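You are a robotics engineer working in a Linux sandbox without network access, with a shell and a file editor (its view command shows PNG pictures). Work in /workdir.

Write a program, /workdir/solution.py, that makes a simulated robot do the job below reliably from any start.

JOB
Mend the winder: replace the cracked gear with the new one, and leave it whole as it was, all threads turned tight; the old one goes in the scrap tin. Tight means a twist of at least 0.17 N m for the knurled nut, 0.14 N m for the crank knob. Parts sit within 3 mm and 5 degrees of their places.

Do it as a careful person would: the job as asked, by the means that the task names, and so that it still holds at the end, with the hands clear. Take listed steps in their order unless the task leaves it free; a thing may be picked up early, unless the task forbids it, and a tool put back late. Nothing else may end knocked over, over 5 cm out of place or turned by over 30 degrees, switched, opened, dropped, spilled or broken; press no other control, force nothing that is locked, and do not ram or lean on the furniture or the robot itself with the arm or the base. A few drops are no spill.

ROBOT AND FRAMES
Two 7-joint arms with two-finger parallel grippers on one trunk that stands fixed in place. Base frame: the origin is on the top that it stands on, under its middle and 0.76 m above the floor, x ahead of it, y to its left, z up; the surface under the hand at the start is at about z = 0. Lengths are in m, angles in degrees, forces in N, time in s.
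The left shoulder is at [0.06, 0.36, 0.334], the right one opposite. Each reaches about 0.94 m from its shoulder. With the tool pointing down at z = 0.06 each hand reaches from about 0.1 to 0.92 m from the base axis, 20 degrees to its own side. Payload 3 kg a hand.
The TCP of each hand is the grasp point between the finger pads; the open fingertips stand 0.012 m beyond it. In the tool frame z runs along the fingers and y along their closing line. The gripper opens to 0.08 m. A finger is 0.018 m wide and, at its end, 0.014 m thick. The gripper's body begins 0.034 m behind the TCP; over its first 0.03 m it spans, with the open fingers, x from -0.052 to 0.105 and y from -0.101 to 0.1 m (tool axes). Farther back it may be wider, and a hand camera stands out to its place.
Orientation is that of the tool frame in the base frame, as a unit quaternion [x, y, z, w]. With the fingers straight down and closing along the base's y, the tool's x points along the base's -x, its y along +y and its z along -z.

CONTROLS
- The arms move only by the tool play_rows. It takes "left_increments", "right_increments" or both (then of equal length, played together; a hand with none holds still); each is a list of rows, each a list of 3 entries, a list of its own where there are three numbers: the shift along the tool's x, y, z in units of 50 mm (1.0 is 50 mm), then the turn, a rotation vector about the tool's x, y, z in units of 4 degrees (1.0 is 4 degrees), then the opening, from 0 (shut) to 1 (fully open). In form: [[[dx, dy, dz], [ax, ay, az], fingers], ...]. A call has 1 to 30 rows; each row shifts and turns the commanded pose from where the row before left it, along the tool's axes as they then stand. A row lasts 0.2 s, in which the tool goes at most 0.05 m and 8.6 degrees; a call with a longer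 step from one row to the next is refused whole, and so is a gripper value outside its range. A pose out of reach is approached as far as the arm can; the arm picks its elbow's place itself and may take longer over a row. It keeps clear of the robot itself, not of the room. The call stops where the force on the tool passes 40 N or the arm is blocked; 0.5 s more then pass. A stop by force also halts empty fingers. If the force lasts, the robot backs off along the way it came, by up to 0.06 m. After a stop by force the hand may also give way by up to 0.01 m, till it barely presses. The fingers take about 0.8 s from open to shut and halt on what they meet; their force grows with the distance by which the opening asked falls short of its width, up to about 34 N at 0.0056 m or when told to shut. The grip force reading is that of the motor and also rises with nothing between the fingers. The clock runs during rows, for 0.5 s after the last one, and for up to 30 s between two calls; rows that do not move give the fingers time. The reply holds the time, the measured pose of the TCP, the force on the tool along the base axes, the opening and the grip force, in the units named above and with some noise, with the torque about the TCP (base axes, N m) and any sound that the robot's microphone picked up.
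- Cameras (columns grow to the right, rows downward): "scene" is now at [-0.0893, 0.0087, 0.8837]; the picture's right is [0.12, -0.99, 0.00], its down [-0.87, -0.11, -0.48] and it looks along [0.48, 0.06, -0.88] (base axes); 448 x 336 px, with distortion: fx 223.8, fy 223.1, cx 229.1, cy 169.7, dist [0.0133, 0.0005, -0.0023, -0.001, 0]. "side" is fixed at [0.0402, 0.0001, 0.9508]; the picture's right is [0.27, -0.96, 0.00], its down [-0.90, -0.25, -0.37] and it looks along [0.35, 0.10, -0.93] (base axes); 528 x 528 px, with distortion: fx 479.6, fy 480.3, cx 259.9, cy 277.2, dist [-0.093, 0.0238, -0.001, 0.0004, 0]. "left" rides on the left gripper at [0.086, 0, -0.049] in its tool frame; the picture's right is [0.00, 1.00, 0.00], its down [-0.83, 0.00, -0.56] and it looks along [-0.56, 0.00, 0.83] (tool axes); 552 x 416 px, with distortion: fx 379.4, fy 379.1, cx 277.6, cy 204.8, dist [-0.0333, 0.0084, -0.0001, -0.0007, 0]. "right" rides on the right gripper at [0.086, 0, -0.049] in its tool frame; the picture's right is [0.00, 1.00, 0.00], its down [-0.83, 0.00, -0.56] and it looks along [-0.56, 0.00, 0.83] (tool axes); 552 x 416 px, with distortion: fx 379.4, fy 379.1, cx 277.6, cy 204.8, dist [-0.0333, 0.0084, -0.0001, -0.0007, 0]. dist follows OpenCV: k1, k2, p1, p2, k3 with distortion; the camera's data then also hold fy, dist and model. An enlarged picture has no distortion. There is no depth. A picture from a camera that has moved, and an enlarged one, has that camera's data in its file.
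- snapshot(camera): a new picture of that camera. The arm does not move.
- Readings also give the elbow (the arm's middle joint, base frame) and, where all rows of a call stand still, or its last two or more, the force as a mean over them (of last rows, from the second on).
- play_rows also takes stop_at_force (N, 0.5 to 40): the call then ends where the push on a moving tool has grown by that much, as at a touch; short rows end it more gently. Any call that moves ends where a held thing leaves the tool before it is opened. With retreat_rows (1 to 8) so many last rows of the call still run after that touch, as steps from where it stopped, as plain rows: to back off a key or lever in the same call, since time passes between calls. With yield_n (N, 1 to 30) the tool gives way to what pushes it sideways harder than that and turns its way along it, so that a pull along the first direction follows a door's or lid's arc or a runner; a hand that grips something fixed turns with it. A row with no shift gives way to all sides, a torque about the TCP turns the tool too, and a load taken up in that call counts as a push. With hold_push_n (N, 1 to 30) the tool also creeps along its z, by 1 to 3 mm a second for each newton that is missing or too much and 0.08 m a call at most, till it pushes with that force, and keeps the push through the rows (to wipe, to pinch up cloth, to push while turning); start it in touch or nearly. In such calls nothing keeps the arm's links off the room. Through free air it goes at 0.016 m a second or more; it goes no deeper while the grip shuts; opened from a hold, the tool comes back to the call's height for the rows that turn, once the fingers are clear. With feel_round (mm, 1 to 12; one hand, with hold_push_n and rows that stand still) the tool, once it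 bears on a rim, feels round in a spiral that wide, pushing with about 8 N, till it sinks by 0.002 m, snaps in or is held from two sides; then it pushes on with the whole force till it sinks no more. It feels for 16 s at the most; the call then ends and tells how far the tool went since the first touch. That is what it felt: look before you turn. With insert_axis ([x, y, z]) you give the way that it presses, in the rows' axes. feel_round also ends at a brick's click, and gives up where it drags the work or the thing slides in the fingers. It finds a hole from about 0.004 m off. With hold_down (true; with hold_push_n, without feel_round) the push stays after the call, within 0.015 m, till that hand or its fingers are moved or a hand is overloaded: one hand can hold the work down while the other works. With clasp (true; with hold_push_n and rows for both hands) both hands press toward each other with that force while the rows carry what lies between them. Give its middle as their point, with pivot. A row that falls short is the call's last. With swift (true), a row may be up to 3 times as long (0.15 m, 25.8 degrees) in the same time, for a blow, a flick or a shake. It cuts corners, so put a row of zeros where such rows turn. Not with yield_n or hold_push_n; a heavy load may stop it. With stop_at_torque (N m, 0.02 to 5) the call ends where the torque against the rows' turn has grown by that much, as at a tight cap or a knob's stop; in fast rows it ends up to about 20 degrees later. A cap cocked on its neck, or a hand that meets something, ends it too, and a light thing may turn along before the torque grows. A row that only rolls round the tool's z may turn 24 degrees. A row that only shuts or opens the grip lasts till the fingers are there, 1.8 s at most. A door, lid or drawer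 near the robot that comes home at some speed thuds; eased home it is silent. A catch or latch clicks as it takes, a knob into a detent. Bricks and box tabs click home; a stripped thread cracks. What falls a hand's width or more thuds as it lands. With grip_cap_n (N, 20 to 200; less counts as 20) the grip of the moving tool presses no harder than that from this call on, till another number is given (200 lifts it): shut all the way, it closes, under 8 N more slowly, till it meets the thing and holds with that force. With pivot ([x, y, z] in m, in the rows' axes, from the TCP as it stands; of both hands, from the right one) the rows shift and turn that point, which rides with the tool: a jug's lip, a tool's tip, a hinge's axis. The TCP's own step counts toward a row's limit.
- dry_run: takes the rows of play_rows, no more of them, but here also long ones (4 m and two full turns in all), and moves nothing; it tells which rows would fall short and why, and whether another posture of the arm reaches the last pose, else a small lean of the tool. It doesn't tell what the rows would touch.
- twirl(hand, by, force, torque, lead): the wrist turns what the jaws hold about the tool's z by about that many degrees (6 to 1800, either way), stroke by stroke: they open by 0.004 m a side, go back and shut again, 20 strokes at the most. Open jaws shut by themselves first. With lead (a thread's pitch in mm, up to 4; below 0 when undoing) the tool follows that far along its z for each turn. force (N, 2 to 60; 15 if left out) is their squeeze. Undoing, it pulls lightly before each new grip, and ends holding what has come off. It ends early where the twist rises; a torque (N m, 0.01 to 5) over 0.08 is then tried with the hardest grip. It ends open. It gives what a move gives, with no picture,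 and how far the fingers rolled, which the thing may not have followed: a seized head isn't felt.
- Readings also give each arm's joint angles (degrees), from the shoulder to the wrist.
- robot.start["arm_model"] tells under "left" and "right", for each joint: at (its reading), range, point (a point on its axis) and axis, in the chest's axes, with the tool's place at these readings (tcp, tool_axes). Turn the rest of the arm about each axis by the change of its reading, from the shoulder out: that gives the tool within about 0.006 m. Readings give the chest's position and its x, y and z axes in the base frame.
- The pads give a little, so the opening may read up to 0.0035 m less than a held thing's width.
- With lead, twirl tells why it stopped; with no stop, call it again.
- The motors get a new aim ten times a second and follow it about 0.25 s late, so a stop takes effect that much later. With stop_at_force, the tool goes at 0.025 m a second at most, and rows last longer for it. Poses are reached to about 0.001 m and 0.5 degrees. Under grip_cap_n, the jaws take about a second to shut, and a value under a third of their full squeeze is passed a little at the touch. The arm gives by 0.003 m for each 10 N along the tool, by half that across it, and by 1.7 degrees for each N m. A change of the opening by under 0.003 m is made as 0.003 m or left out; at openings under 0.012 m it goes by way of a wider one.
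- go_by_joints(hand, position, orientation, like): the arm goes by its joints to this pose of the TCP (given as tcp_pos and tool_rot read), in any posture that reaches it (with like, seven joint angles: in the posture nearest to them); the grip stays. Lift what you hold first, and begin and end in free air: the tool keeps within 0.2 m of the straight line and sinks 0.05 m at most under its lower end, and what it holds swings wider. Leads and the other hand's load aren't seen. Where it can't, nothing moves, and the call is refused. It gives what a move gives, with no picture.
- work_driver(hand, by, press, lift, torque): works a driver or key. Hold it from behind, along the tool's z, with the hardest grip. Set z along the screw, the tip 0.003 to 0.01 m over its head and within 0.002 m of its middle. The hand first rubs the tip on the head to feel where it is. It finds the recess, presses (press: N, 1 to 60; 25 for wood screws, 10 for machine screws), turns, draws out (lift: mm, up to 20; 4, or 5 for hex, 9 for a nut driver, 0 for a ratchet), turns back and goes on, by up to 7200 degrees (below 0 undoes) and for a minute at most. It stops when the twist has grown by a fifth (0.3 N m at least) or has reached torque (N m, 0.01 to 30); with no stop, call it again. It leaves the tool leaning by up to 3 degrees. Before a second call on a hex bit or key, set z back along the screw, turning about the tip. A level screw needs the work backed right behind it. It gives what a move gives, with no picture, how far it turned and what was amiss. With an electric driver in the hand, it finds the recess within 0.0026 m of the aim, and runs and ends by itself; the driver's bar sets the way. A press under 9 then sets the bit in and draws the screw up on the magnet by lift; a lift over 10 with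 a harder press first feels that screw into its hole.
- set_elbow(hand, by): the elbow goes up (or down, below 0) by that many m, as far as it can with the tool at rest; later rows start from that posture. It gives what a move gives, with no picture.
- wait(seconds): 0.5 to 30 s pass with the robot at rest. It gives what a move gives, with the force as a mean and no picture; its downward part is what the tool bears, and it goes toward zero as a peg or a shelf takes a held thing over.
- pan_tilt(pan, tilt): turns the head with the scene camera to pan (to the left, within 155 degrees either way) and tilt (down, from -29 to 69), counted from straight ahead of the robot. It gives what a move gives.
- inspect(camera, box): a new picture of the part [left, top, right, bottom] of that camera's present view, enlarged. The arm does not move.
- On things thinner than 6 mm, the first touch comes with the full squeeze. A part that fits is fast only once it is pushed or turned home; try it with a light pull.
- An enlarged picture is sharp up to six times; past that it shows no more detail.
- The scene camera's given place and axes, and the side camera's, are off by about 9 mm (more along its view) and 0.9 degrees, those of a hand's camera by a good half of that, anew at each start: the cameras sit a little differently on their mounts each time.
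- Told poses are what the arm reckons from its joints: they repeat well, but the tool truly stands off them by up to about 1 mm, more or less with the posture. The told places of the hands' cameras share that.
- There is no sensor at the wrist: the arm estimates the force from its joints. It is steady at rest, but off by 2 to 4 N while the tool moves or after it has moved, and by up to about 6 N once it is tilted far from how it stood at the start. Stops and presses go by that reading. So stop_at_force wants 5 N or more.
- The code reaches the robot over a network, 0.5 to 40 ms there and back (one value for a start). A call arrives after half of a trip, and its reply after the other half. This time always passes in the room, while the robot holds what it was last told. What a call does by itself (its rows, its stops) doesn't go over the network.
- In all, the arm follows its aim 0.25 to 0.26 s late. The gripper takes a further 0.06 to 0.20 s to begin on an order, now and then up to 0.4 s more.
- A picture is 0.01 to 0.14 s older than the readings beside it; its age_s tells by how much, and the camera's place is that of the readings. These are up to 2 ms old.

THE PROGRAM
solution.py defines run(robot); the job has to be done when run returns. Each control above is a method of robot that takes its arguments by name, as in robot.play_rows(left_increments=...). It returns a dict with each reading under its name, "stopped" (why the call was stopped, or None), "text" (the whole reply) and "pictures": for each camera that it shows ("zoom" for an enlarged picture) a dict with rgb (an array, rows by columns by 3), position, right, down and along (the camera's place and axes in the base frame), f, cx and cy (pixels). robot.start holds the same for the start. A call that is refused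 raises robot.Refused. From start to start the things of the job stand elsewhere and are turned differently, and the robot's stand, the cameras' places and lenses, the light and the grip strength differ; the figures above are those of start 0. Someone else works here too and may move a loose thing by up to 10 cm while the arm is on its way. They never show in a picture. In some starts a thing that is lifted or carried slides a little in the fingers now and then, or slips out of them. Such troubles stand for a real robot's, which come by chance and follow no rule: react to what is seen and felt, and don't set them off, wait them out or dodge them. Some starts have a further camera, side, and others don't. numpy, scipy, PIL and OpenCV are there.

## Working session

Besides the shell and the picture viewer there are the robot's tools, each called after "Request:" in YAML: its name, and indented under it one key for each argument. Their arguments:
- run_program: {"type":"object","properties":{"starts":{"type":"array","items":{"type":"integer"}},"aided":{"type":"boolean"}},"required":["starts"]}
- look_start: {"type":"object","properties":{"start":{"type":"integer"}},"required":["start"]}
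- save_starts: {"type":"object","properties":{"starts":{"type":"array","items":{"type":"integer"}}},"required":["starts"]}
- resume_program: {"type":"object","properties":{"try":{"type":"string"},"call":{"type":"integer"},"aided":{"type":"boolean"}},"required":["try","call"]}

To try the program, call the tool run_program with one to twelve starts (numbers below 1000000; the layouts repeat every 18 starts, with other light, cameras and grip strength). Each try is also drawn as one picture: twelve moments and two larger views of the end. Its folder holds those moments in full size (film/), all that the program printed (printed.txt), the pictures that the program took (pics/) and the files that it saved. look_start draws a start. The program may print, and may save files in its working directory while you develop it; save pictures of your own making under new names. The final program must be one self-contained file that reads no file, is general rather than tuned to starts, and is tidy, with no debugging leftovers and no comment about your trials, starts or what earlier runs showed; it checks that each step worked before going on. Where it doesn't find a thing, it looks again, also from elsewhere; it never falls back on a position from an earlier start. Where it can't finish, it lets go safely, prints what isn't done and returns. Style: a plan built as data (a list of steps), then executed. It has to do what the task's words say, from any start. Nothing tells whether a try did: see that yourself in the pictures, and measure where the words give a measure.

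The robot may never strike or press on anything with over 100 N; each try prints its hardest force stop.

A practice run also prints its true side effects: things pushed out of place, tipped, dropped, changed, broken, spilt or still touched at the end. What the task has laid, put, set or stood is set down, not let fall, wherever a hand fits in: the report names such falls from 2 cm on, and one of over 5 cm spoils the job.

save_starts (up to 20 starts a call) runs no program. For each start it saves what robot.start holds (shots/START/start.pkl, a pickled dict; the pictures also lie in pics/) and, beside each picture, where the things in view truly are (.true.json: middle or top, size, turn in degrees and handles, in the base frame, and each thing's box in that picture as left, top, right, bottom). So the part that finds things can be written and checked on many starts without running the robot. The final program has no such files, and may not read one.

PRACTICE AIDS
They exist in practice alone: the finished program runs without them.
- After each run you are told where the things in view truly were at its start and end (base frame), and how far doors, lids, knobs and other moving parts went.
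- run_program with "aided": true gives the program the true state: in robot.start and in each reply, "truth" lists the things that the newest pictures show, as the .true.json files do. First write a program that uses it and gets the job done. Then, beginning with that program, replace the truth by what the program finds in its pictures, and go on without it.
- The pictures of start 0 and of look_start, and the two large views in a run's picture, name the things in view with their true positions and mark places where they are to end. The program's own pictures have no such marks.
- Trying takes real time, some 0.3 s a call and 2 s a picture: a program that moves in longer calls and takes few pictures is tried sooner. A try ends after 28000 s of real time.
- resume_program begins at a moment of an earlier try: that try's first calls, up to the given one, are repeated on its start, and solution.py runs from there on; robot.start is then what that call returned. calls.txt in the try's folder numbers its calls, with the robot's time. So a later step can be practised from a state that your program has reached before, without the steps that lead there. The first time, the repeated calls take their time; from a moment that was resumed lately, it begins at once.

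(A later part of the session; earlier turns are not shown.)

Request:
run_program:
  starts: [200,201,202,203,204,205,206,207,208,209,210,211]
  aided: false

```text
start 200: the program ran to its end; ended at 1176 s after 565 calls; force stops 0; side effects: none; picture: runs/041_start200/film.png
truly, at the start (base frame, m): large gear middle [0.355, 0.08, 0.047], turned -90.0 degrees; new gear middle [0.295, -0.12, 0.018], turned -90.0 degrees; bridge plate middle [0.355, 0.13, 0.051], turned -90.0 degrees; crank middle [0.355, 0.055, 0.081], turned -90.0 degrees; winding cone middle [0.355, 0.194, 0.105], turned -90.0 degrees; knurled nut middle [0.355, 0.262, 0.062], turned -90.0 degrees; knurled nut middle [0.355, -0.002, 0.062], turned -90.0 degrees; crank knob middle [0.355, 0.08, 0.08], turned -90.0 degrees; cracked gear middle [0.355, 0.151, 0.034], turned -90.0 degrees; scrap tin top [0.445, -0.145, 0.012], turned -90.0 degrees; bottle cap middle [0.659, 0.505, 0.185], turned -78.0 degrees; clip jaw middle [0.838, 0.063, 0.346], turned to 1.9 degrees (shut -18.0, open 28.0); butterfly ornament middle [0.845, 0.353, 0.295], turned -90.0 degrees; winder leaflet middle [0.653, 0.072, 0.133], turned -91.0 degrees; adapter cord middle [0.829, -0.221, 0.23]; aerial cable end middle [0.831, 0.167, 0.363]
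truly, at the end (base frame, m): large gear middle [0.357, 0.081, 0.047], turned -89.0 degrees; small gear middle [0.356, 0.194, 0.047], turned -90.0 degrees; new gear middle [0.356, 0.151, 0.034], turned -90.0 degrees; bridge plate middle [0.357, 0.13, 0.051], turned -90.0 degrees; crank middle [0.358, 0.056, 0.081], turned -87.0 degrees; winding cone middle [0.356, 0.194, 0.105], turned -90.0 degrees; knurled nut middle [0.356, 0.262, 0.062], turned -80.0 degrees; knurled nut middle [0.357, -0.002, 0.062], turned 122.0 degrees; crank knob middle [0.357, 0.08, 0.08], turned -89.0 degrees; cracked gear middle [0.446, -0.145, 0.022], turned -89.0 degrees; scrap tin top [0.446, -0.145, 0.012], turned -90.0 degrees; winder base middle [0.356, 0.13, 0.068], turned -90.0 degrees; work board middle [0.376, 0.13, 0.004], turned -90.0 degrees; scrap tin middle [0.446, -0.145, 0.019], turned -90.0 degrees; winder leaflet middle [0.653, 0.072, 0.133], turned -91.0 degrees; bottle cap middle [0.659, 0.505, 0.185], turned -78.0 degrees
truly, parts that move: clip jaw turns from -18 (shut) to 28 (open) degrees: 1.9 at the start, 1.9 to 1.9 on the way, 1.9 at the end; adapter switch slides from 0 (shut) to 2 (open) mm: -0 at the start, -0 to -0 on the way, -0 at the end
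the left nut holds a twist of 0.25 N m
the right nut holds a twist of 0.23 N m
put on crank: the crank is not to be seen where it should be
the knob holds a twist of 0.25 N m
the winder is mended

start 201: the program ran to its end; ended at 1236 s after 599 calls; force stops 0; side effects: none; picture: runs/041_start201/film.png
truly, at the start (base frame, m): large gear middle [0.355, 0.03, 0.047], turned -90.0 degrees; new gear middle [0.295, -0.17, 0.018], turned -90.0 degrees; bridge plate middle [0.355, 0.08, 0.051], turned -90.0 degrees; crank middle [0.355, 0.005, 0.081], turned -90.0 degrees; winding cone middle [0.355, 0.144, 0.105], turned -90.0 degrees; knurled nut middle [0.355, 0.212, 0.062], turned -90.0 degrees; knurled nut middle [0.355, -0.052, 0.062], turned -90.0 degrees; crank knob middle [0.355, 0.03, 0.08], turned -90.0 degrees; cracked gear middle [0.355, 0.101, 0.034], turned -90.0 degrees; scrap tin top [0.445, -0.195, 0.012], turned -90.0 degrees; adapter cord middle [0.829, -0.271, 0.23]; wide cable plug middle [0.777, -0.258, 0.124], turned -90.0 degrees; adapter switch middle [0.821, -0.252, 0.16], slid to -0.0 (shut 0.0, open 0.002); phone charger middle [0.81, -0.254, 0.126], turned -90.0 degrees; aerial cable end middle [0.831, 0.117, 0.363]; winder leaflet middle [0.656, 0.056, 0.133], turned -89.0 degrees
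truly, at the end (base frame, m): large gear middle [0.354, 0.03, 0.047], turned -87.0 degrees; small gear middle [0.355, 0.144, 0.047], turned -92.0 degrees; new gear middle [0.354, 0.1, 0.034], turned -93.0 degrees; bridge plate middle [0.355, 0.079, 0.051], turned -90.0 degrees; crank middle [0.355, 0.005, 0.081], turned -90.0 degrees; winding cone middle [0.356, 0.143, 0.105], turned -92.0 degrees; knurled nut middle [0.355, 0.211, 0.062], turned -19.0 degrees; knurled nut middle [0.355, -0.053, 0.062], turned 132.0 degrees; crank knob middle [0.355, 0.029, 0.08], turned 135.0 degrees; cracked gear middle [0.446, -0.194, 0.022], turned -93.0 degrees; scrap tin top [0.446, -0.195, 0.012], turned -90.0 degrees; winder base middle [0.355, 0.079, 0.068], turned -90.0 degrees; work board middle [0.376, 0.08, 0.004], turned -90.0 degrees; scrap tin middle [0.446, -0.195, 0.019], turned -90.0 degrees; winder leaflet middle [0.656, 0.056, 0.133], turned -89.0 degrees; bottle cap middle [0.659, 0.455, 0.185], turned -78.0 degrees
truly, parts that move: adapter switch slides from 0 (shut) to 2 (open) mm: -0 at the start, -0 to -0 on the way, -0 at the end
put on new gear: the fingers did not shut on the new gear
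put on new gear: the new gear is not to be seen where it should be
put on left nut: stopped in row 5 (right hand): the held thing left the tool; the commanded pose is now the measured one
the left nut holds a twist of 0.27 N m
the right nut holds a twist of 0.30 N m
the knob holds a twist of 0.31 N m
the winder is mended

start 202: the program ran to its end; ended at 1142 s after 558 calls; force stops 0; side effects: none; picture: runs/041_start202/film.png
truly, at the start (base frame, m): large gear middle [0.305, 0.13, 0.047], turned -90.0 degrees; new gear middle [0.245, -0.07, 0.018], turned -90.0 degrees; bridge plate middle [0.305, 0.18, 0.051], turned -90.0 degrees; crank middle [0.305, 0.105, 0.081], turned -90.0 degrees; winding cone middle [0.305, 0.244, 0.105], turned -90.0 degrees; knurled nut middle [0.305, 0.312, 0.062], turned -90.0 degrees; knurled nut middle [0.305, 0.048, 0.062], turned -90.0 degrees; crank knob middle [0.305, 0.13, 0.08], turned -90.0 degrees; cracked gear middle [0.305, 0.201, 0.034], turned -90.0 degrees; scrap tin top [0.395, -0.095, 0.012], turned -90.0 degrees; adapter plug middle [0.777, -0.175, 0.279], turned -90.0 degrees; string loop middle [0.798, -0.017, 0.439]; bottle cap middle [0.609, 0.555, 0.185], turned -78.0 degrees; adapter cord middle [0.779, -0.171, 0.23]; clip jaw middle [0.788, 0.113, 0.346], turned to 1.9 degrees (shut -18.0, open 28.0); steel clip middle [0.796, 0.123, 0.338], turned -92.0 degrees
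truly, at the end (base frame, m): large gear middle [0.305, 0.129, 0.047], turned -89.0 degrees; small gear middle [0.306, 0.243, 0.047], turned -90.0 degrees; new gear middle [0.305, 0.2, 0.034], turned -90.0 degrees; bridge plate middle [0.306, 0.179, 0.051], turned -90.0 degrees; crank middle [0.306, 0.104, 0.081], turned -88.0 degrees; winding cone middle [0.305, 0.243, 0.105], turned -90.0 degrees; knurled nut middle [0.306, 0.311, 0.062], turned -39.0 degrees; knurled nut middle [0.306, 0.047, 0.062], turned -105.0 degrees; crank knob middle [0.306, 0.129, 0.08], turned 148.0 degrees; cracked gear middle [0.397, -0.094, 0.022], turned -90.0 degrees; scrap tin top [0.395, -0.095, 0.012], turned -90.0 degrees; winder base middle [0.306, 0.179, 0.068], turned -90.0 degrees; work board middle [0.325, 0.18, 0.004], turned -90.0 degrees; scrap tin middle [0.395, -0.095, 0.019], turned -90.0 degrees; bottle cap middle [0.609, 0.555, 0.185], turned -78.0 degrees; winder leaflet middle [0.607, 0.151, 0.133], turned -91.0 degrees
truly, parts that move: clip jaw turns from -18 (shut) to 28 (open) degrees: 1.9 at the start, 1.9 to 1.9 on the way, 1.9 at the end
take off left nut: the arm fell short
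the left nut holds a twist of 0.30 N m
the right nut holds a twist of 0.27 N m
the knob holds a twist of 0.25 N m
the winder is mended

start 203: the program ran to its end; ended at 1116 s after 548 calls; force stops 0; side effects: none; picture: runs/041_start203/film.png
truly, at the start (base frame, m): large gear middle [0.355, 0.08, 0.047], turned -90.0 degrees; new gear middle [0.295, -0.12, 0.018], turned -90.0 degrees; bridge plate middle [0.355, 0.13, 0.051], turned -90.0 degrees; crank middle [0.355, 0.055, 0.081], turned -90.0 degrees; winding cone middle [0.355, 0.194, 0.105], turned -90.0 degrees; knurled nut middle [0.355, 0.262, 0.062], turned -90.0 degrees; knurled nut middle [0.355, -0.002, 0.062], turned -90.0 degrees; crank knob middle [0.355, 0.08, 0.08], turned -90.0 degrees; cracked gear middle [0.355, 0.151, 0.034], turned -90.0 degrees; scrap tin top [0.445, -0.145, 0.012], turned -90.0 degrees; string loop middle [0.848, -0.068, 0.439]; bottle cap middle [0.659, 0.505, 0.185], turned -78.0 degrees; adapter cord middle [0.829, -0.221, 0.23]; wide cable plug middle [0.777, -0.208, 0.124], turned -90.0 degrees; clip jaw middle [0.838, 0.063, 0.346], turned to 1.9 degrees (shut -18.0, open 28.0); aerial cable end middle [0.831, 0.167, 0.363]
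truly, at the end (base frame, m): large gear middle [0.354, 0.079, 0.047], turned -89.0 degrees; small gear middle [0.354, 0.193, 0.047], turned -90.0 degrees; new gear middle [0.354, 0.151, 0.034], turned -90.0 degrees; bridge plate middle [0.354, 0.129, 0.051], turned -90.0 degrees; crank middle [0.355, 0.055, 0.081], turned -88.0 degrees; winding cone middle [0.354, 0.194, 0.105], turned -90.0 degrees; knurled nut middle [0.355, 0.261, 0.062], turned -79.0 degrees; knurled nut middle [0.354, -0.003, 0.062], turned 129.0 degrees; crank knob middle [0.354, 0.079, 0.08], turned 141.0 degrees; cracked gear middle [0.446, -0.145, 0.022], turned -90.0 degrees; scrap tin top [0.445, -0.145, 0.012], turned -90.0 degrees; winder base middle [0.354, 0.129, 0.068], turned -90.0 degrees; work board middle [0.375, 0.13, 0.004], turned -90.0 degrees; scrap tin middle [0.445, -0.145, 0.019], turned -90.0 degrees; winder leaflet middle [0.666, 0.091, 0.133], turned -89.0 degrees; bottle cap middle [0.659, 0.505, 0.185], turned -78.0 degrees
truly, parts that move: clip jaw turns from -18 (shut) to 28 (open) degrees: 1.9 at the start, 1.9 to 1.9 on the way, 1.9 at the end; adapter switch slides from 0 (shut) to 2 (open) mm: -0 at the start, -0 to -0 on the way, -0 at the end
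the left nut holds a twist of 0.24 N m
the right nut holds a twist of 0.24 N m
put on crank: the crank is not to be seen where it should be
the knob holds a twist of 0.36 N m
the winder is mended

start 204: the program ran to its end; ended at 1151 s after 562 calls; force stops 0; side effects: none; picture: runs/041_start204/film.png
truly, at the start (base frame, m): large gear middle [0.355, 0.13, 0.047], turned -90.0 degrees; new gear middle [0.295, -0.07, 0.018], turned -90.0 degrees; bridge plate middle [0.355, 0.18, 0.051], turned -90.0 degrees; crank middle [0.355, 0.105, 0.081], turned -90.0 degrees; winding cone middle [0.355, 0.244, 0.105], turned -90.0 degrees; knurled nut middle [0.355, 0.312, 0.062], turned -90.0 degrees; knurled nut middle [0.355, 0.048, 0.062], turned -90.0 degrees; crank knob middle [0.355, 0.13, 0.08], turned -90.0 degrees; cracked gear middle [0.355, 0.201, 0.034], turned -90.0 degrees; scrap tin top [0.445, -0.095, 0.012], turned -90.0 degrees; bottle cap middle [0.659, 0.555, 0.185], turned -78.0 degrees; scrap tin middle [0.445, -0.095, 0.019], turned -90.0 degrees; string loop middle [0.848, -0.017, 0.439]; butterfly ornament middle [0.845, 0.403, 0.295], turned -90.0 degrees; aerial cable end middle [0.831, 0.217, 0.363]; adapter cord middle [0.829, -0.171, 0.23]
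truly, at the end (base frame, m): large gear middle [0.354, 0.128, 0.047], turned -90.0 degrees; small gear middle [0.354, 0.242, 0.047], turned -90.0 degrees; new gear middle [0.354, 0.2, 0.034], turned -90.0 degrees; bridge plate middle [0.354, 0.179, 0.051], turned -90.0 degrees; crank middle [0.355, 0.103, 0.081], turned -88.0 degrees; winding cone middle [0.354, 0.242, 0.105], turned -90.0 degrees; knurled nut middle [0.354, 0.31, 0.062], turned -81.0 degrees; knurled nut middle [0.354, 0.046, 0.062], turned -105.0 degrees; crank knob middle [0.354, 0.128, 0.08], turned 134.0 degrees; cracked gear middle [0.446, -0.095, 0.022], turned -86.0 degrees; scrap tin top [0.445, -0.095, 0.012], turned -90.0 degrees; winder base middle [0.354, 0.178, 0.068], turned -90.0 degrees; work board middle [0.375, 0.18, 0.004], turned -90.0 degrees; scrap tin middle [0.445, -0.095, 0.019], turned -90.0 degrees; winder leaflet middle [0.652, 0.148, 0.133], turned -89.0 degrees; bottle cap middle [0.659, 0.555, 0.185], turned -78.0 degrees
truly, parts that move: clip jaw turns from -18 (shut) to 28 (open) degrees: 1.9 at the start, 1.9 to 1.9 on the way, 1.9 at the end
put on plate: the plate did not come up freely
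the left nut holds a twist of 0.27 N m
the right nut holds a twist of 0.23 N m
the knob holds a twist of 0.27 N m
the winder is mended

start 205: the program ran to its end; ended at 1069 s after 522 calls; force stops 0; side effects: none; picture: runs/041_start205/film.png
truly, at the start (base frame, m): large gear middle [0.305, 0.08, 0.047], turned -90.0 degrees; new gear middle [0.168, -0.124, 0.018], turned 7.0 degrees; bridge plate middle [0.305, 0.13, 0.051], turned -90.0 degrees; crank middle [0.305, 0.055, 0.081], turned -90.0 degrees; winding cone middle [0.305, 0.194, 0.105], turned -90.0 degrees; knurled nut middle [0.305, 0.262, 0.062], turned -90.0 degrees; knurled nut middle [0.305, -0.002, 0.062], turned -90.0 degrees; crank knob middle [0.305, 0.08, 0.08], turned -90.0 degrees; cracked gear middle [0.305, 0.151, 0.034], turned -90.0 degrees; scrap tin top [0.395, -0.145, 0.012], turned -90.0 degrees; clip jaw middle [0.788, 0.063, 0.346], turned to 1.9 degrees (shut -18.0, open 28.0); steel clip middle [0.797, 0.073, 0.338], turned -92.0 degrees; bottle cap middle [0.609, 0.505, 0.185], turned -78.0 degrees; winder leaflet middle [0.612, 0.1, 0.133], turned -88.0 degrees; wide cable plug middle [0.727, -0.208, 0.124], turned -90.0 degrees; adapter switch middle [0.771, -0.202, 0.16], slid to -0.0 (shut 0.0, open 0.002)
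truly, at the end (base frame, m): large gear middle [0.305, 0.08, 0.047], turned -88.0 degrees; small gear middle [0.306, 0.194, 0.047], turned -89.0 degrees; new gear middle [0.305, 0.151, 0.034], turned 13.0 degrees; bridge plate middle [0.305, 0.13, 0.051], turned -90.0 degrees; crank middle [0.306, 0.056, 0.081], turned -88.0 degrees; winding cone middle [0.306, 0.194, 0.105], turned -89.0 degrees; knurled nut middle [0.305, 0.262, 0.062], turned -94.0 degrees; knurled nut middle [0.305, -0.002, 0.062], turned -103.0 degrees; crank knob middle [0.305, 0.08, 0.08], turned 137.0 degrees; cracked gear middle [0.396, -0.145, 0.022], turned -90.0 degrees; scrap tin top [0.395, -0.145, 0.012], turned -90.0 degrees; winder base middle [0.305, 0.13, 0.068], turned -90.0 degrees; work board middle [0.325, 0.13, 0.004], turned -90.0 degrees; scrap tin middle [0.395, -0.145, 0.019], turned -90.0 degrees; bottle cap middle [0.609, 0.505, 0.185], turned -78.0 degrees; winder leaflet middle [0.612, 0.1, 0.133], turned -88.0 degrees
truly, parts that move: clip jaw turns from -18 (shut) to 28 (open) degrees: 1.9 at the start, 1.9 to 1.9 on the way, 1.9 at the end; adapter switch slides from 0 (shut) to 2 (open) mm: -0 at the start, -0 to -0 on the way, -0 at the end
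the left nut holds a twist of 0.23 N m
the right nut holds a twist of 0.23 N m
the knob holds a twist of 0.21 N m
the winder is mended

start 206: the program ran to its end; ended at 1015 s after 521 calls; force stops 0; side effects: none; picture: runs/041_start206/film.png
truly, at the start (base frame, m): large gear middle [0.305, 0.08, 0.047], turned -90.0 degrees; new gear middle [0.245, -0.12, 0.018], turned -90.0 degrees; bridge plate middle [0.305, 0.13, 0.051], turned -90.0 degrees; crank middle [0.305, 0.055, 0.081], turned -90.0 degrees; winding cone middle [0.305, 0.194, 0.105], turned -90.0 degrees; knurled nut middle [0.305, 0.262, 0.062], turned -90.0 degrees; knurled nut middle [0.305, -0.002, 0.062], turned -90.0 degrees; crank knob middle [0.305, 0.08, 0.08], turned -90.0 degrees; cracked gear middle [0.305, 0.151, 0.034], turned -90.0 degrees; scrap tin top [0.395, -0.145, 0.012], turned -90.0 degrees; clip jaw middle [0.788, 0.063, 0.346], turned to 1.9 degrees (shut -18.0, open 28.0); steel clip middle [0.796, 0.073, 0.338], turned -92.0 degrees; adapter plug middle [0.777, -0.225, 0.279], turned -90.0 degrees; bottle cap middle [0.609, 0.505, 0.185], turned -78.0 degrees; adapter cord middle [0.779, -0.221, 0.23]; aerial cable end middle [0.781, 0.167, 0.363]
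truly, at the end (base frame, m): large gear middle [0.304, 0.08, 0.047], turned -89.0 degrees; small gear middle [0.304, 0.193, 0.047], turned -90.0 degrees; new gear middle [0.304, 0.151, 0.034], turned -90.0 degrees; bridge plate middle [0.304, 0.13, 0.051], turned -90.0 degrees; crank middle [0.304, 0.055, 0.081], turned -89.0 degrees; winding cone middle [0.304, 0.194, 0.105], turned -90.0 degrees; knurled nut middle [0.304, 0.261, 0.062], turned -70.0 degrees; knurled nut middle [0.304, -0.003, 0.062], turned 126.0 degrees; crank knob middle [0.304, 0.079, 0.08], turned 139.0 degrees; cracked gear middle [0.395, -0.145, 0.022], turned -90.0 degrees; scrap tin top [0.395, -0.145, 0.012], turned -90.0 degrees; winder base middle [0.304, 0.129, 0.068], turned -90.0 degrees; work board middle [0.325, 0.13, 0.004], turned -90.0 degrees; sewing thread middle [0.172, -0.077, 0.001]; scrap tin middle [0.395, -0.145, 0.019], turned -90.0 degrees; bottle cap middle [0.609, 0.505, 0.185], turned -78.0 degrees
truly, parts that move: clip jaw turns from -18 (shut) to 28 (open) degrees: 1.9 at the start, 1.9 to 1.9 on the way, 1.9 at the end
the left nut holds a twist of 0.36 N m
the right nut holds a twist of 0.23 N m
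put on knob: the knob has slid in the fingers
the knob holds a twist of 0.20 N m
the winder is mended

start 207: the program ran to its end; ended at 937 s after 474 calls; force stops 0; side effects: none; picture: runs/041_start207/film.png
truly, at the start (base frame, m): large gear middle [0.355, 0.13, 0.047], turned -90.0 degrees; new gear middle [0.295, -0.07, 0.018], turned -90.0 degrees; bridge plate middle [0.355, 0.18, 0.051], turned -90.0 degrees; crank middle [0.355, 0.105, 0.081], turned -90.0 degrees; winding cone middle [0.355, 0.244, 0.105], turned -90.0 degrees; knurled nut middle [0.355, 0.312, 0.062], turned -90.0 degrees; knurled nut middle [0.355, 0.048, 0.062], turned -90.0 degrees; crank knob middle [0.355, 0.13, 0.08], turned -90.0 degrees; cracked gear middle [0.355, 0.201, 0.034], turned -90.0 degrees; scrap tin top [0.445, -0.095, 0.012], turned -90.0 degrees; bottle cap middle [0.659, 0.555, 0.185], turned -78.0 degrees; water bottle middle [0.659, 0.555, 0.094], turned -78.0 degrees; adapter cord middle [0.829, -0.171, 0.23]; butterfly ornament middle [0.845, 0.403, 0.295], turned -90.0 degrees; string loop middle [0.848, -0.018, 0.439]; wide cable plug middle [0.777, -0.158, 0.124], turned -90.0 degrees
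truly, at the end (base frame, m): large gear middle [0.355, 0.129, 0.047], turned -89.0 degrees; small gear middle [0.356, 0.244, 0.047], turned -90.0 degrees; new gear middle [0.356, 0.201, 0.034], turned -90.0 degrees; bridge plate middle [0.356, 0.179, 0.051], turned -90.0 degrees; crank middle [0.356, 0.105, 0.081], turned -88.0 degrees; winding cone middle [0.356, 0.244, 0.105], turned -90.0 degrees; knurled nut middle [0.356, 0.312, 0.062], turned -73.0 degrees; knurled nut middle [0.356, 0.048, 0.062], turned 133.0 degrees; crank knob middle [0.356, 0.13, 0.08], turned 146.0 degrees; cracked gear middle [0.446, -0.096, 0.022], turned -91.0 degrees; scrap tin top [0.445, -0.095, 0.012], turned -90.0 degrees; winder base middle [0.356, 0.18, 0.068], turned -90.0 degrees; work board middle [0.375, 0.18, 0.004], turned -90.0 degrees; scrap tin middle [0.445, -0.095, 0.019], turned -90.0 degrees; winder leaflet middle [0.654, 0.131, 0.133], turned -90.0 degrees; bottle cap middle [0.659, 0.555, 0.185], turned -78.0 degrees
truly, parts that move: adapter switch slides from 0 (shut) to 2 (open) mm: -0 at the start, -0 to -0 on the way, -0 at the end
the left nut holds a twist of 0.27 N m
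the right nut holds a twist of 0.23 N m
the knob holds a twist of 0.23 N m
the winder is mended

start 208: the program ran to its end; ended at 1047 s after 518 calls; force stops 0; side effects: none; picture: runs/041_start208/film.png
truly, at the start (base frame, m): large gear middle [0.355, 0.13, 0.047], turned -90.0 degrees; new gear middle [0.295, -0.07, 0.018], turned -90.0 degrees; bridge plate middle [0.355, 0.18, 0.051], turned -90.0 degrees; crank middle [0.355, 0.105, 0.081], turned -90.0 degrees; winding cone middle [0.355, 0.244, 0.105], turned -90.0 degrees; knurled nut middle [0.355, 0.312, 0.062], turned -90.0 degrees; knurled nut middle [0.355, 0.048, 0.062], turned -90.0 degrees; crank knob middle [0.355, 0.13, 0.08], turned -90.0 degrees; cracked gear middle [0.355, 0.201, 0.034], turned -90.0 degrees; scrap tin top [0.445, -0.095, 0.012], turned -90.0 degrees; bottle cap middle [0.659, 0.555, 0.185], turned -78.0 degrees; scrap tin middle [0.445, -0.095, 0.019], turned -90.0 degrees; winder leaflet middle [0.666, 0.127, 0.133], turned -90.0 degrees; string loop middle [0.848, -0.018, 0.439]; wide cable plug middle [0.777, -0.158, 0.124], turned -90.0 degrees; winder base middle [0.355, 0.18, 0.068], turned -90.0 degrees
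truly, at the end (base frame, m): large gear middle [0.354, 0.13, 0.047], turned -89.0 degrees; small gear middle [0.355, 0.244, 0.047], turned -90.0 degrees; new gear middle [0.355, 0.202, 0.034], turned -90.0 degrees; bridge plate middle [0.354, 0.181, 0.051], turned -90.0 degrees; crank middle [0.355, 0.106, 0.081], turned -88.0 degrees; winding cone middle [0.355, 0.244, 0.105], turned -90.0 degrees; knurled nut middle [0.354, 0.312, 0.062], turned -75.0 degrees; knurled nut middle [0.355, 0.048, 0.062], turned 133.0 degrees; crank knob middle [0.355, 0.13, 0.08], turned 148.0 degrees; cracked gear middle [0.446, -0.095, 0.022], turned -91.0 degrees; scrap tin top [0.445, -0.095, 0.012], turned -90.0 degrees; winder base middle [0.355, 0.18, 0.068], turned -90.0 degrees; work board middle [0.375, 0.18, 0.004], turned -90.0 degrees; scrap tin middle [0.445, -0.095, 0.019], turned -90.0 degrees; winder leaflet middle [0.666, 0.127, 0.133], turned -90.0 degrees; bottle cap middle [0.659, 0.555, 0.185], turned -78.0 degrees
truly, parts that move: clip jaw turns from -18 (shut) to 28 (open) degrees: 1.9 at the start, 1.9 to 1.9 on the way, 1.9 at the end
the left nut holds a twist of 0.23 N m
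the right nut holds a twist of 0.24 N m
the knob holds a twist of 0.29 N m
the winder is mended

start 209: the program ran to its end; ended at 1115 s after 554 calls; force stops 0; side effects: none; picture: runs/041_start209/film.png
truly, at the start (base frame, m): large gear middle [0.305, 0.08, 0.047], turned -90.0 degrees; new gear middle [0.245, -0.12, 0.018], turned -90.0 degrees; bridge plate middle [0.305, 0.13, 0.051], turned -90.0 degrees; crank middle [0.305, 0.055, 0.081], turned -90.0 degrees; winding cone middle [0.305, 0.194, 0.105], turned -90.0 degrees; knurled nut middle [0.305, 0.262, 0.062], turned -90.0 degrees; knurled nut middle [0.305, -0.002, 0.062], turned -90.0 degrees; crank knob middle [0.305, 0.08, 0.08], turned -90.0 degrees; cracked gear middle [0.305, 0.151, 0.034], turned -90.0 degrees; scrap tin top [0.395, -0.145, 0.012], turned -90.0 degrees; adapter plug middle [0.777, -0.225, 0.279], turned -90.0 degrees; string loop middle [0.798, -0.067, 0.439]; adapter cord middle [0.779, -0.221, 0.23]; bottle cap middle [0.609, 0.505, 0.185], turned -78.0 degrees; butterfly ornament middle [0.795, 0.353, 0.295], turned -90.0 degrees; adapter switch middle [0.771, -0.202, 0.16], slid to -0.0 (shut 0.0, open 0.002)
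truly, at the end (base frame, m): large gear middle [0.305, 0.08, 0.047], turned -90.0 degrees; small gear middle [0.304, 0.195, 0.047], turned -90.0 degrees; new gear middle [0.304, 0.151, 0.034], turned -90.0 degrees; bridge plate middle [0.304, 0.131, 0.051], turned -90.0 degrees; crank middle [0.306, 0.056, 0.081], turned -88.0 degrees; winding cone middle [0.305, 0.194, 0.105], turned -90.0 degrees; knurled nut middle [0.304, 0.263, 0.062], turned -85.0 degrees; knurled nut middle [0.304, -0.001, 0.062], turned -106.0 degrees; crank knob middle [0.304, 0.081, 0.08], turned 138.0 degrees; cracked gear middle [0.396, -0.145, 0.022], turned -90.0 degrees; scrap tin top [0.395, -0.145, 0.012], turned -90.0 degrees; winder base middle [0.304, 0.131, 0.068], turned -90.0 degrees; work board middle [0.325, 0.13, 0.004], turned -90.0 degrees; scrap tin middle [0.395, -0.145, 0.019], turned -90.0 degrees; bottle cap middle [0.609, 0.505, 0.185], turned -78.0 degrees; winder leaflet middle [0.615, 0.095, 0.133], turned -91.0 degrees
truly, parts that move: adapter switch slides from 0 (shut) to 2 (open) mm: -0 at the start, -0 to -0 on the way, -0 at the end; clip jaw turns from -18 (shut) to 28 (open) degrees: 1.9 at the start, 1.9 to 1.9 on the way, 1.9 at the end
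the left nut holds a twist of 0.26 N m
put on right nut: the fingers met something on their way to the right nut
the right nut holds a twist of 0.23 N m
put on crank: the crank is not to be seen where it should be
the knob holds a twist of 0.34 N m
the winder is mended

start 210: the program ran to its end; ended at 1049 s after 525 calls; force stops 0; side effects: none; picture: runs/041_start210/film.png
truly, at the start (base frame, m): large gear middle [0.355, 0.03, 0.047], turned -90.0 degrees; new gear middle [0.295, -0.17, 0.018], turned -90.0 degrees; bridge plate middle [0.355, 0.08, 0.051], turned -90.0 degrees; crank middle [0.355, 0.005, 0.081], turned -90.0 degrees; winding cone middle [0.355, 0.144, 0.105], turned -90.0 degrees; knurled nut middle [0.355, 0.212, 0.062], turned -90.0 degrees; knurled nut middle [0.355, -0.052, 0.062], turned -90.0 degrees; crank knob middle [0.355, 0.03, 0.08], turned -90.0 degrees; cracked gear middle [0.355, 0.101, 0.034], turned -90.0 degrees; scrap tin top [0.445, -0.195, 0.012], turned -90.0 degrees; adapter cord middle [0.829, -0.271, 0.23]; wide cable plug middle [0.777, -0.258, 0.124], turned -90.0 degrees; adapter switch middle [0.821, -0.252, 0.16], slid to -0.0 (shut 0.0, open 0.002); phone charger middle [0.81, -0.254, 0.126], turned -90.0 degrees; insulated flask middle [0.628, -0.403, 0.061], turned -98.0 degrees; string loop middle [0.848, -0.117, 0.439]
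truly, at the end (base frame, m): large gear middle [0.354, 0.03, 0.047], turned -89.0 degrees; small gear middle [0.354, 0.144, 0.047], turned -90.0 degrees; new gear middle [0.354, 0.101, 0.034], turned -90.0 degrees; bridge plate middle [0.354, 0.081, 0.051], turned -90.0 degrees; crank middle [0.355, 0.006, 0.081], turned -88.0 degrees; winding cone middle [0.355, 0.144, 0.105], turned -90.0 degrees; knurled nut middle [0.354, 0.212, 0.062], turned -76.0 degrees; knurled nut middle [0.354, -0.052, 0.062], turned 121.0 degrees; crank knob middle [0.354, 0.03, 0.08], turned -88.0 degrees; cracked gear middle [0.446, -0.195, 0.022], turned -90.0 degrees; scrap tin top [0.445, -0.195, 0.012], turned -90.0 degrees; winder base middle [0.354, 0.08, 0.068], turned -90.0 degrees; work board middle [0.375, 0.08, 0.004], turned -90.0 degrees; scrap tin middle [0.445, -0.195, 0.019], turned -90.0 degrees; winder leaflet middle [0.652, 0.028, 0.133], turned -89.0 degrees; bottle cap middle [0.659, 0.455, 0.185], turned -78.0 degrees
truly, parts that move: adapter switch slides from 0 (shut) to 2 (open) mm: -0 at the start, -0 to -0 on the way, -0 at the end
the left nut holds a twist of 0.31 N m
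the right nut holds a twist of 0.23 N m
put on crank: the crank is not to be seen where it should be
the knob holds a twist of 0.20 N m
the winder is mended

start 211: the program ran to its end; ended at 1065 s after 515 calls; force stops 0; side effects: none; picture: runs/041_start211/film.png
truly, at the start (base frame, m): large gear middle [0.355, 0.03, 0.047], turned -90.0 degrees; new gear middle [0.295, -0.17, 0.018], turned -90.0 degrees; bridge plate middle [0.355, 0.08, 0.051], turned -90.0 degrees; crank middle [0.355, 0.005, 0.081], turned -90.0 degrees; winding cone middle [0.355, 0.144, 0.105], turned -90.0 degrees; knurled nut middle [0.355, 0.212, 0.062], turned -90.0 degrees; knurled nut middle [0.355, -0.052, 0.062], turned -90.0 degrees; crank knob middle [0.355, 0.03, 0.08], turned -90.0 degrees; cracked gear middle [0.355, 0.101, 0.034], turned -90.0 degrees; scrap tin top [0.445, -0.195, 0.012], turned -90.0 degrees; wide cable plug middle [0.777, -0.258, 0.124], turned -90.0 degrees; string loop middle [0.848, -0.117, 0.439]; adapter switch middle [0.821, -0.252, 0.16], slid to -0.0 (shut 0.0, open 0.002); phone charger middle [0.81, -0.254, 0.126], turned -90.0 degrees; clip jaw middle [0.838, 0.013, 0.346], turned to 1.9 degrees (shut -18.0, open 28.0); scrap tin middle [0.445, -0.195, 0.019], turned -90.0 degrees
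truly, at the end (base frame, m): large gear middle [0.355, 0.029, 0.047], turned -90.0 degrees; small gear middle [0.356, 0.144, 0.047], turned -90.0 degrees; new gear middle [0.356, 0.101, 0.034], turned -90.0 degrees; bridge plate middle [0.356, 0.079, 0.051], turned -90.0 degrees; crank middle [0.356, 0.005, 0.081], turned -88.0 degrees; winding cone middle [0.356, 0.143, 0.105], turned -90.0 degrees; knurled nut middle [0.356, 0.211, 0.062], turned -78.0 degrees; knurled nut middle [0.356, -0.053, 0.062], turned 131.0 degrees; crank knob middle [0.356, 0.029, 0.08], turned -89.0 degrees; cracked gear middle [0.446, -0.196, 0.022], turned -90.0 degrees; scrap tin top [0.445, -0.195, 0.012], turned -90.0 degrees; winder base middle [0.356, 0.079, 0.068], turned -90.0 degrees; work board middle [0.376, 0.08, 0.004], turned -90.0 degrees; scrap tin middle [0.445, -0.195, 0.019], turned -90.0 degrees; winder leaflet middle [0.657, 0.056, 0.133], turned -90.0 degrees; bottle cap middle [0.659, 0.455, 0.185], turned -78.0 degrees
truly, parts that move: adapter switch slides from 0 (shut) to 2 (open) mm: -0 at the start, -0 to -0 on the way, -0 at the end; clip jaw turns from -18 (shut) to 28 (open) degrees: 1.9 at the start, 1.9 to 1.9 on the way, 1.9 at the end
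the left nut holds a twist of 0.24 N m
the right nut holds a twist of 0.29 N m
the knob holds a twist of 0.23 N m
the winder is mended
```

View /workdir/runs/041_start200/film.png

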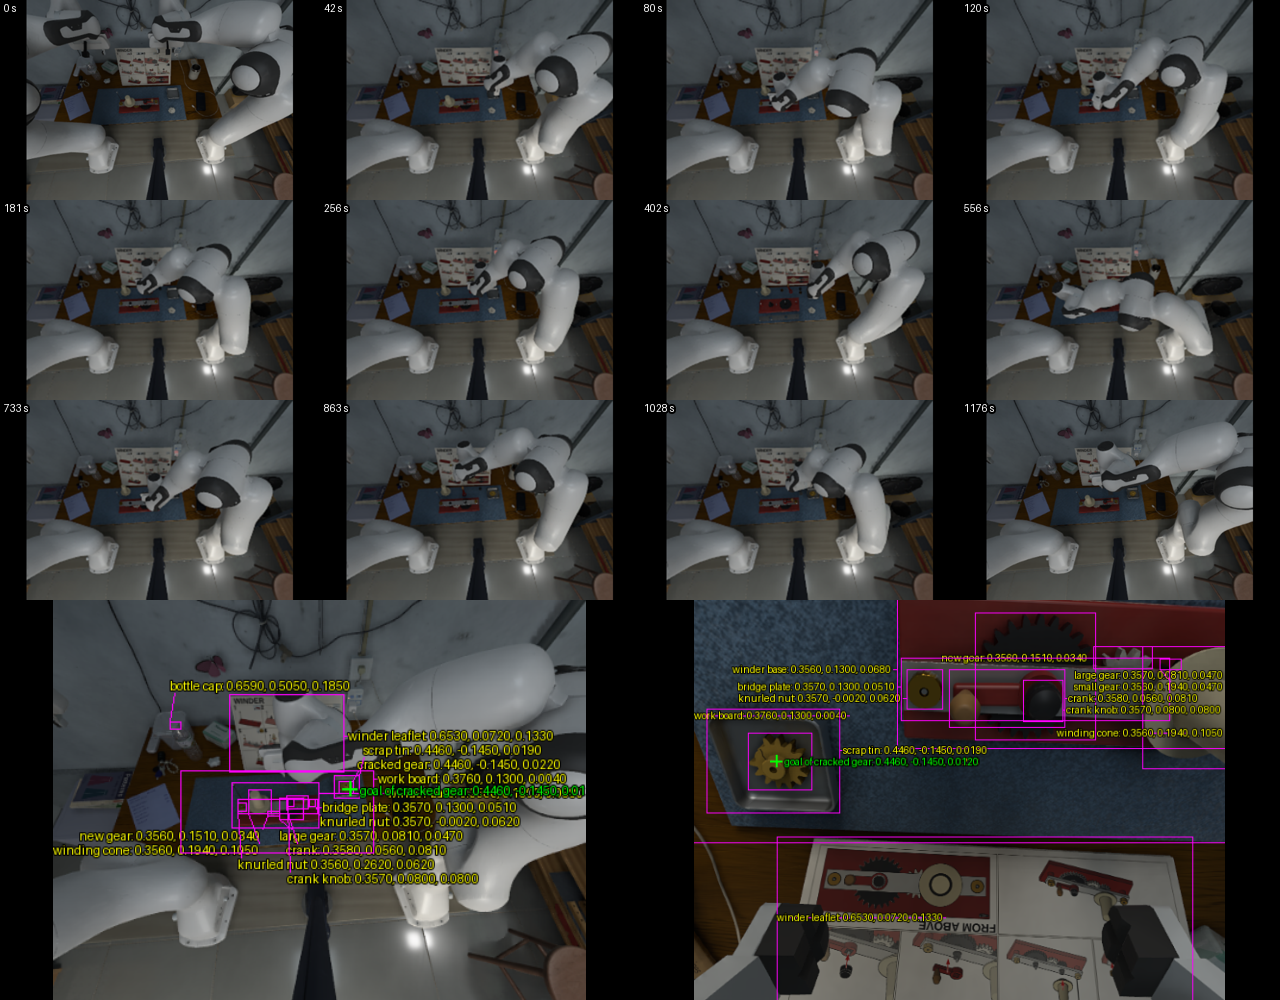

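```bash
cd /workdir && ls runs/041_start200 runs/041_start200/film && ls runs/041_start200/pics | wc -l && head -30 runs/041_start200/calls.txt && cat dev/mont.py
```

```text
runs/041_start200:
calls.txt
film
film.png
pics
printed.txt
solution.py

runs/041_start200/film:
00_0s.png
01_42s.png
02_80s.png
03_120s.png
04_181s.png
05_256s.png
06_402s.png
07_556s.png
08_733s.png
09_863s.png
10_1028s.png
11_1176s.png
210
1 1.4 s play_rows
2 3.5 s go_by_joints
3 4.0 s dry_run
4 7.2 s play_rows
5 7.2 s inspect
6 7.6 s dry_run
7 10.9 s play_rows
8 11.0 s inspect
9 11.0 s dry_run
10 14.3 s play_rows
11 14.3 s inspect
12 16.4 s dry_run
13 18.5 s play_rows
14 18.5 s inspect
15 18.5 s dry_run
16 21.1 s play_rows
17 21.1 s inspect
18 21.1 s dry_run
19 23.6 s play_rows
20 23.6 s inspect
21 23.7 s dry_run
22 25.4 s play_rows
23 25.4 s inspect
24 25.5 s dry_run
25 28.4 s play_rows
26 28.4 s inspect
27 28.5 s dry_run
28 30.0 s play_rows
29 30.0 s inspect
30 35.6 s dry_run
import sys,cv2,numpy as np,glob
def mont(out,files,cols=3,w=552,h=416,gain=True,label=True):
    ims=[]
    for f in files:
        i=cv2.imread(f)
        s=min(w/i.shape[1],h/i.shape[0])
        i=cv2.resize(i,None,fx=s,fy=s,interpolation=cv2.INTER_CUBIC if s>1 else cv2.INTER_AREA)
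        if gain: i=(255*(i/255.)**0.7).astype(np.uint8)
        c=np.zeros((h,w,3),np.uint8); c[:min(h,i.shape[0]),:min(w,i.shape[1])]=i[:h,:w]
        if label: cv2.putText(c,'/'.join(f.split('/')[-3::2])[-30:-4],(3,13),0,0.45,(0,255,255),1)
        ims.append(c)
    while len(ims)%cols: ims.append(np.zeros((h,w,3),np.uint8))
    cv2.imwrite(out,np.vstack([np.hstack(ims[r:r+cols]) for r in range(0,len(ims),cols)]))
if __name__=='__main__':
    out,cols,w=sys.argv[1],int(sys.argv[2]),int(sys.argv[3])
    mont(out,sys.argv[4:],cols,w,int(w*416/552))
```

```bash
cd /workdir && for s in 200 203 209 210; do ls runs/041_start$s/pics | grep png | wc -l; done; ls runs/041_start200/pics | grep png | tail -40 | tr '\n' ' '; python3 dev/mont.py /tmp/m.png 6 260 $(ls runs/041_start200/pics/*.png | tail -30)
```

```text
105
101
103
101
371_zoom.png 375_zoom.png 379_zoom.png 387_zoom.png 390_zoom.png 452_zoom.png 458_zoom.png 463_zoom.png 467_zoom.png 470_zoom.png 473_zoom.png 477_zoom.png 480_zoom.png 483_zoom.png 486_zoom.png 493_zoom.png 496_zoom.png 502_zoom.png 507_zoom.png 510_zoom.png 513_zoom.png 518_zoom.png 523_zoom.png 527_zoom.png 532_zoom.png 535_zoom.png 540_zoom.png 544_zoom.png 549_zoom.png 553_zoom.png 561_zoom.png 564_zoom.png 591_zoom.png 595_zoom.png 600_zoom.png 604_zoom.png 608_zoom.png 611_zoom.png 614_zoom.png 620_zoom.png 
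```

View /tmp/m.png

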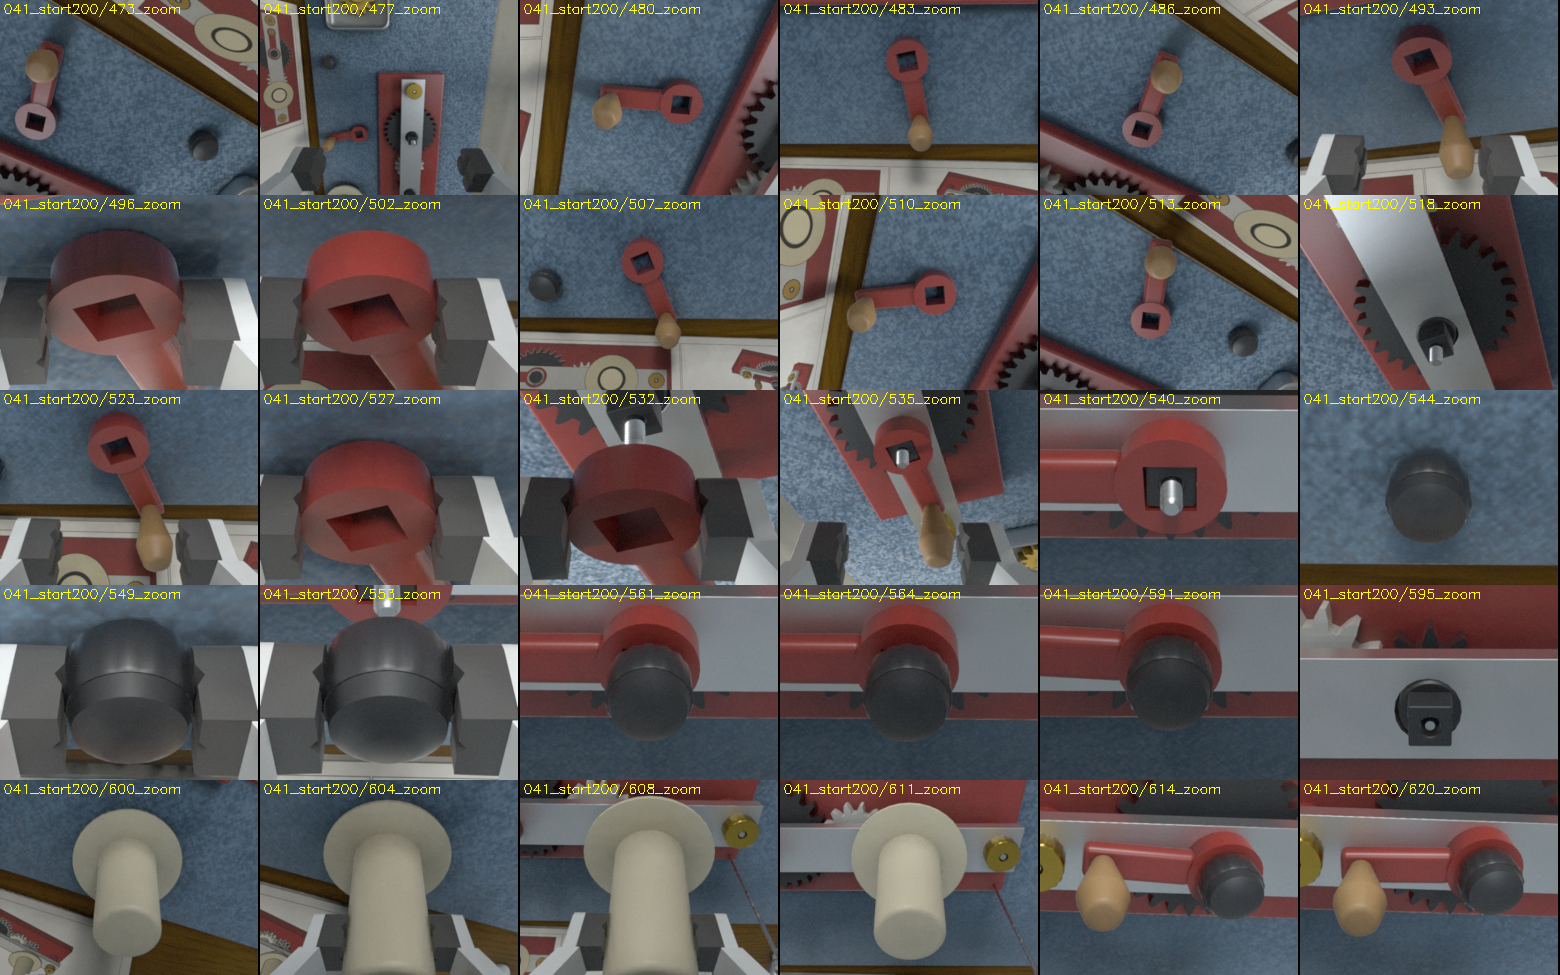

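```bash
cd /workdir && F=""; for s in 203 209 210; do L=($(ls runs/041_start$s/pics/*.png)); n=${#L[@]}; F="$F ${L[@]:$((n-34)):12}"; done; python3 dev/mont.py /tmp/m.png 6 260 $F
```

```text
(no output)
```

View /tmp/m.png

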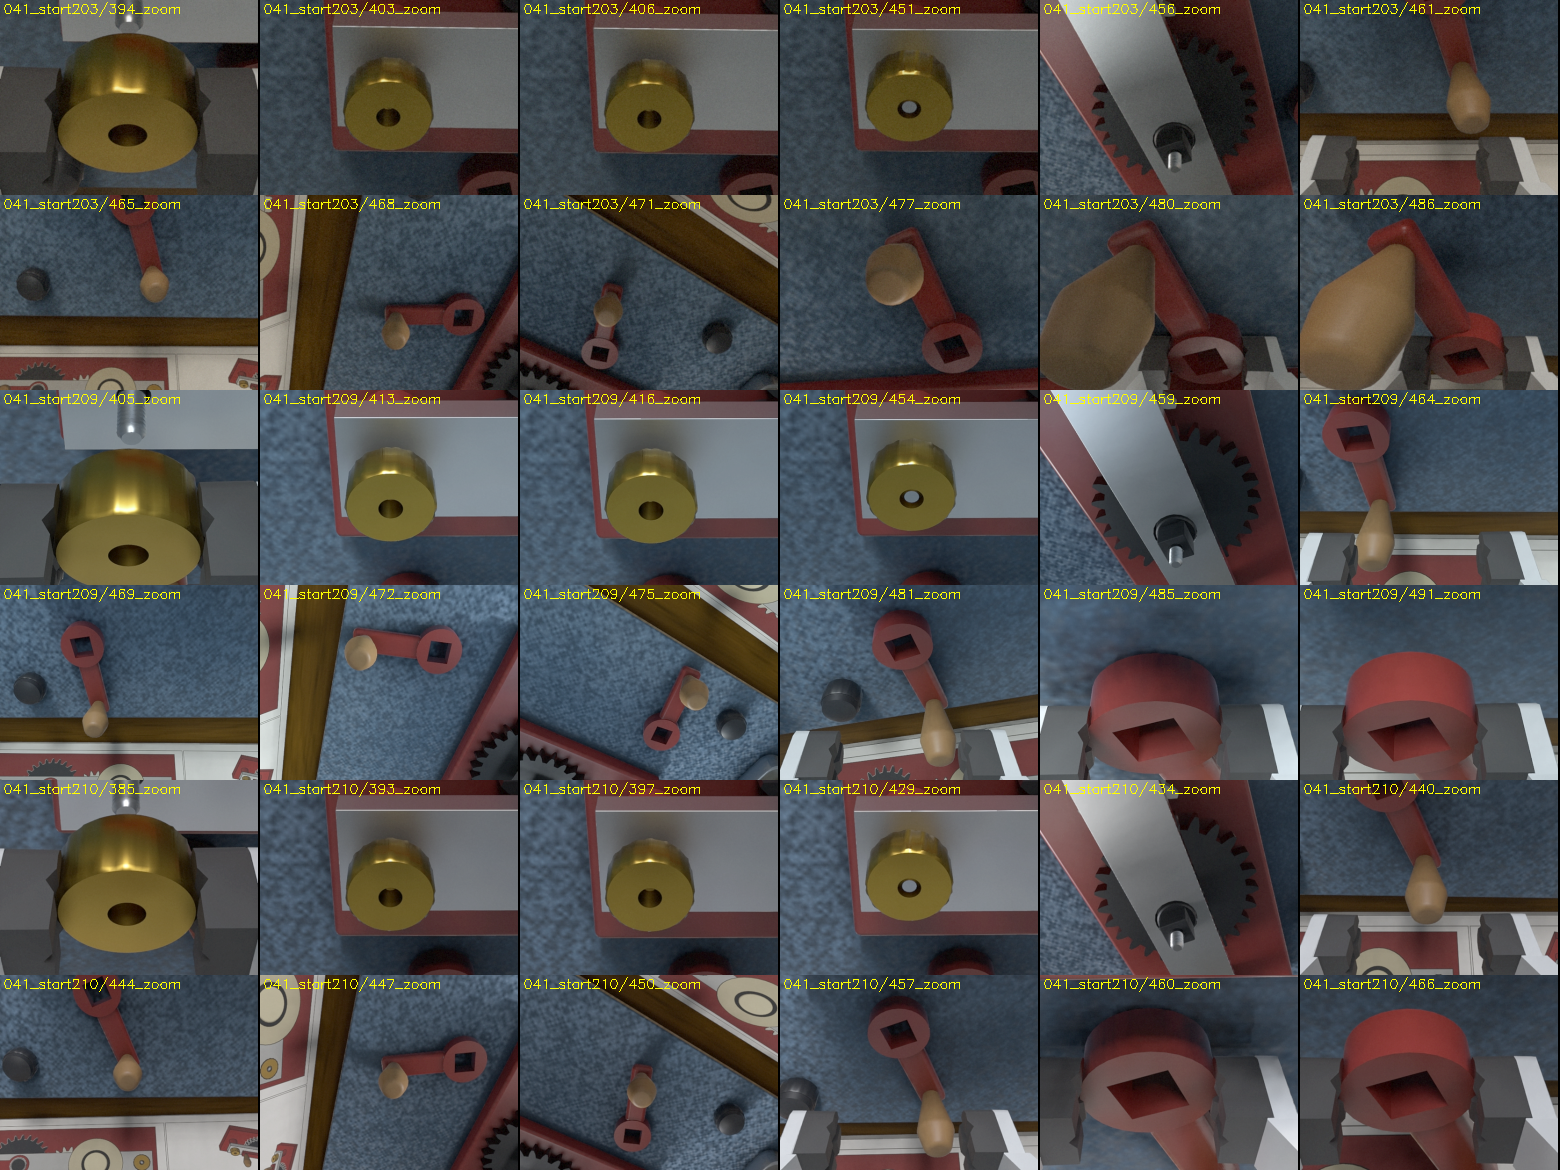

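```bash
cd /workdir && for s in 201 204 209; do echo $s $(ls runs/041_start$s/pics/*.png | wc -l); done; L=($(ls runs/041_start201/pics/*.png)); A="${L[@]:43:24}"; L=($(ls runs/041_start204/pics/*.png)); B="${L[@]:48:12}"; L=($(ls runs/041_start209/pics/*.png)); C="${L[@]:61:6}"; python3 dev/mont.py /tmp/m.png 6 250 $A $B $C
```

```text
201 118
204 103
209 103
```

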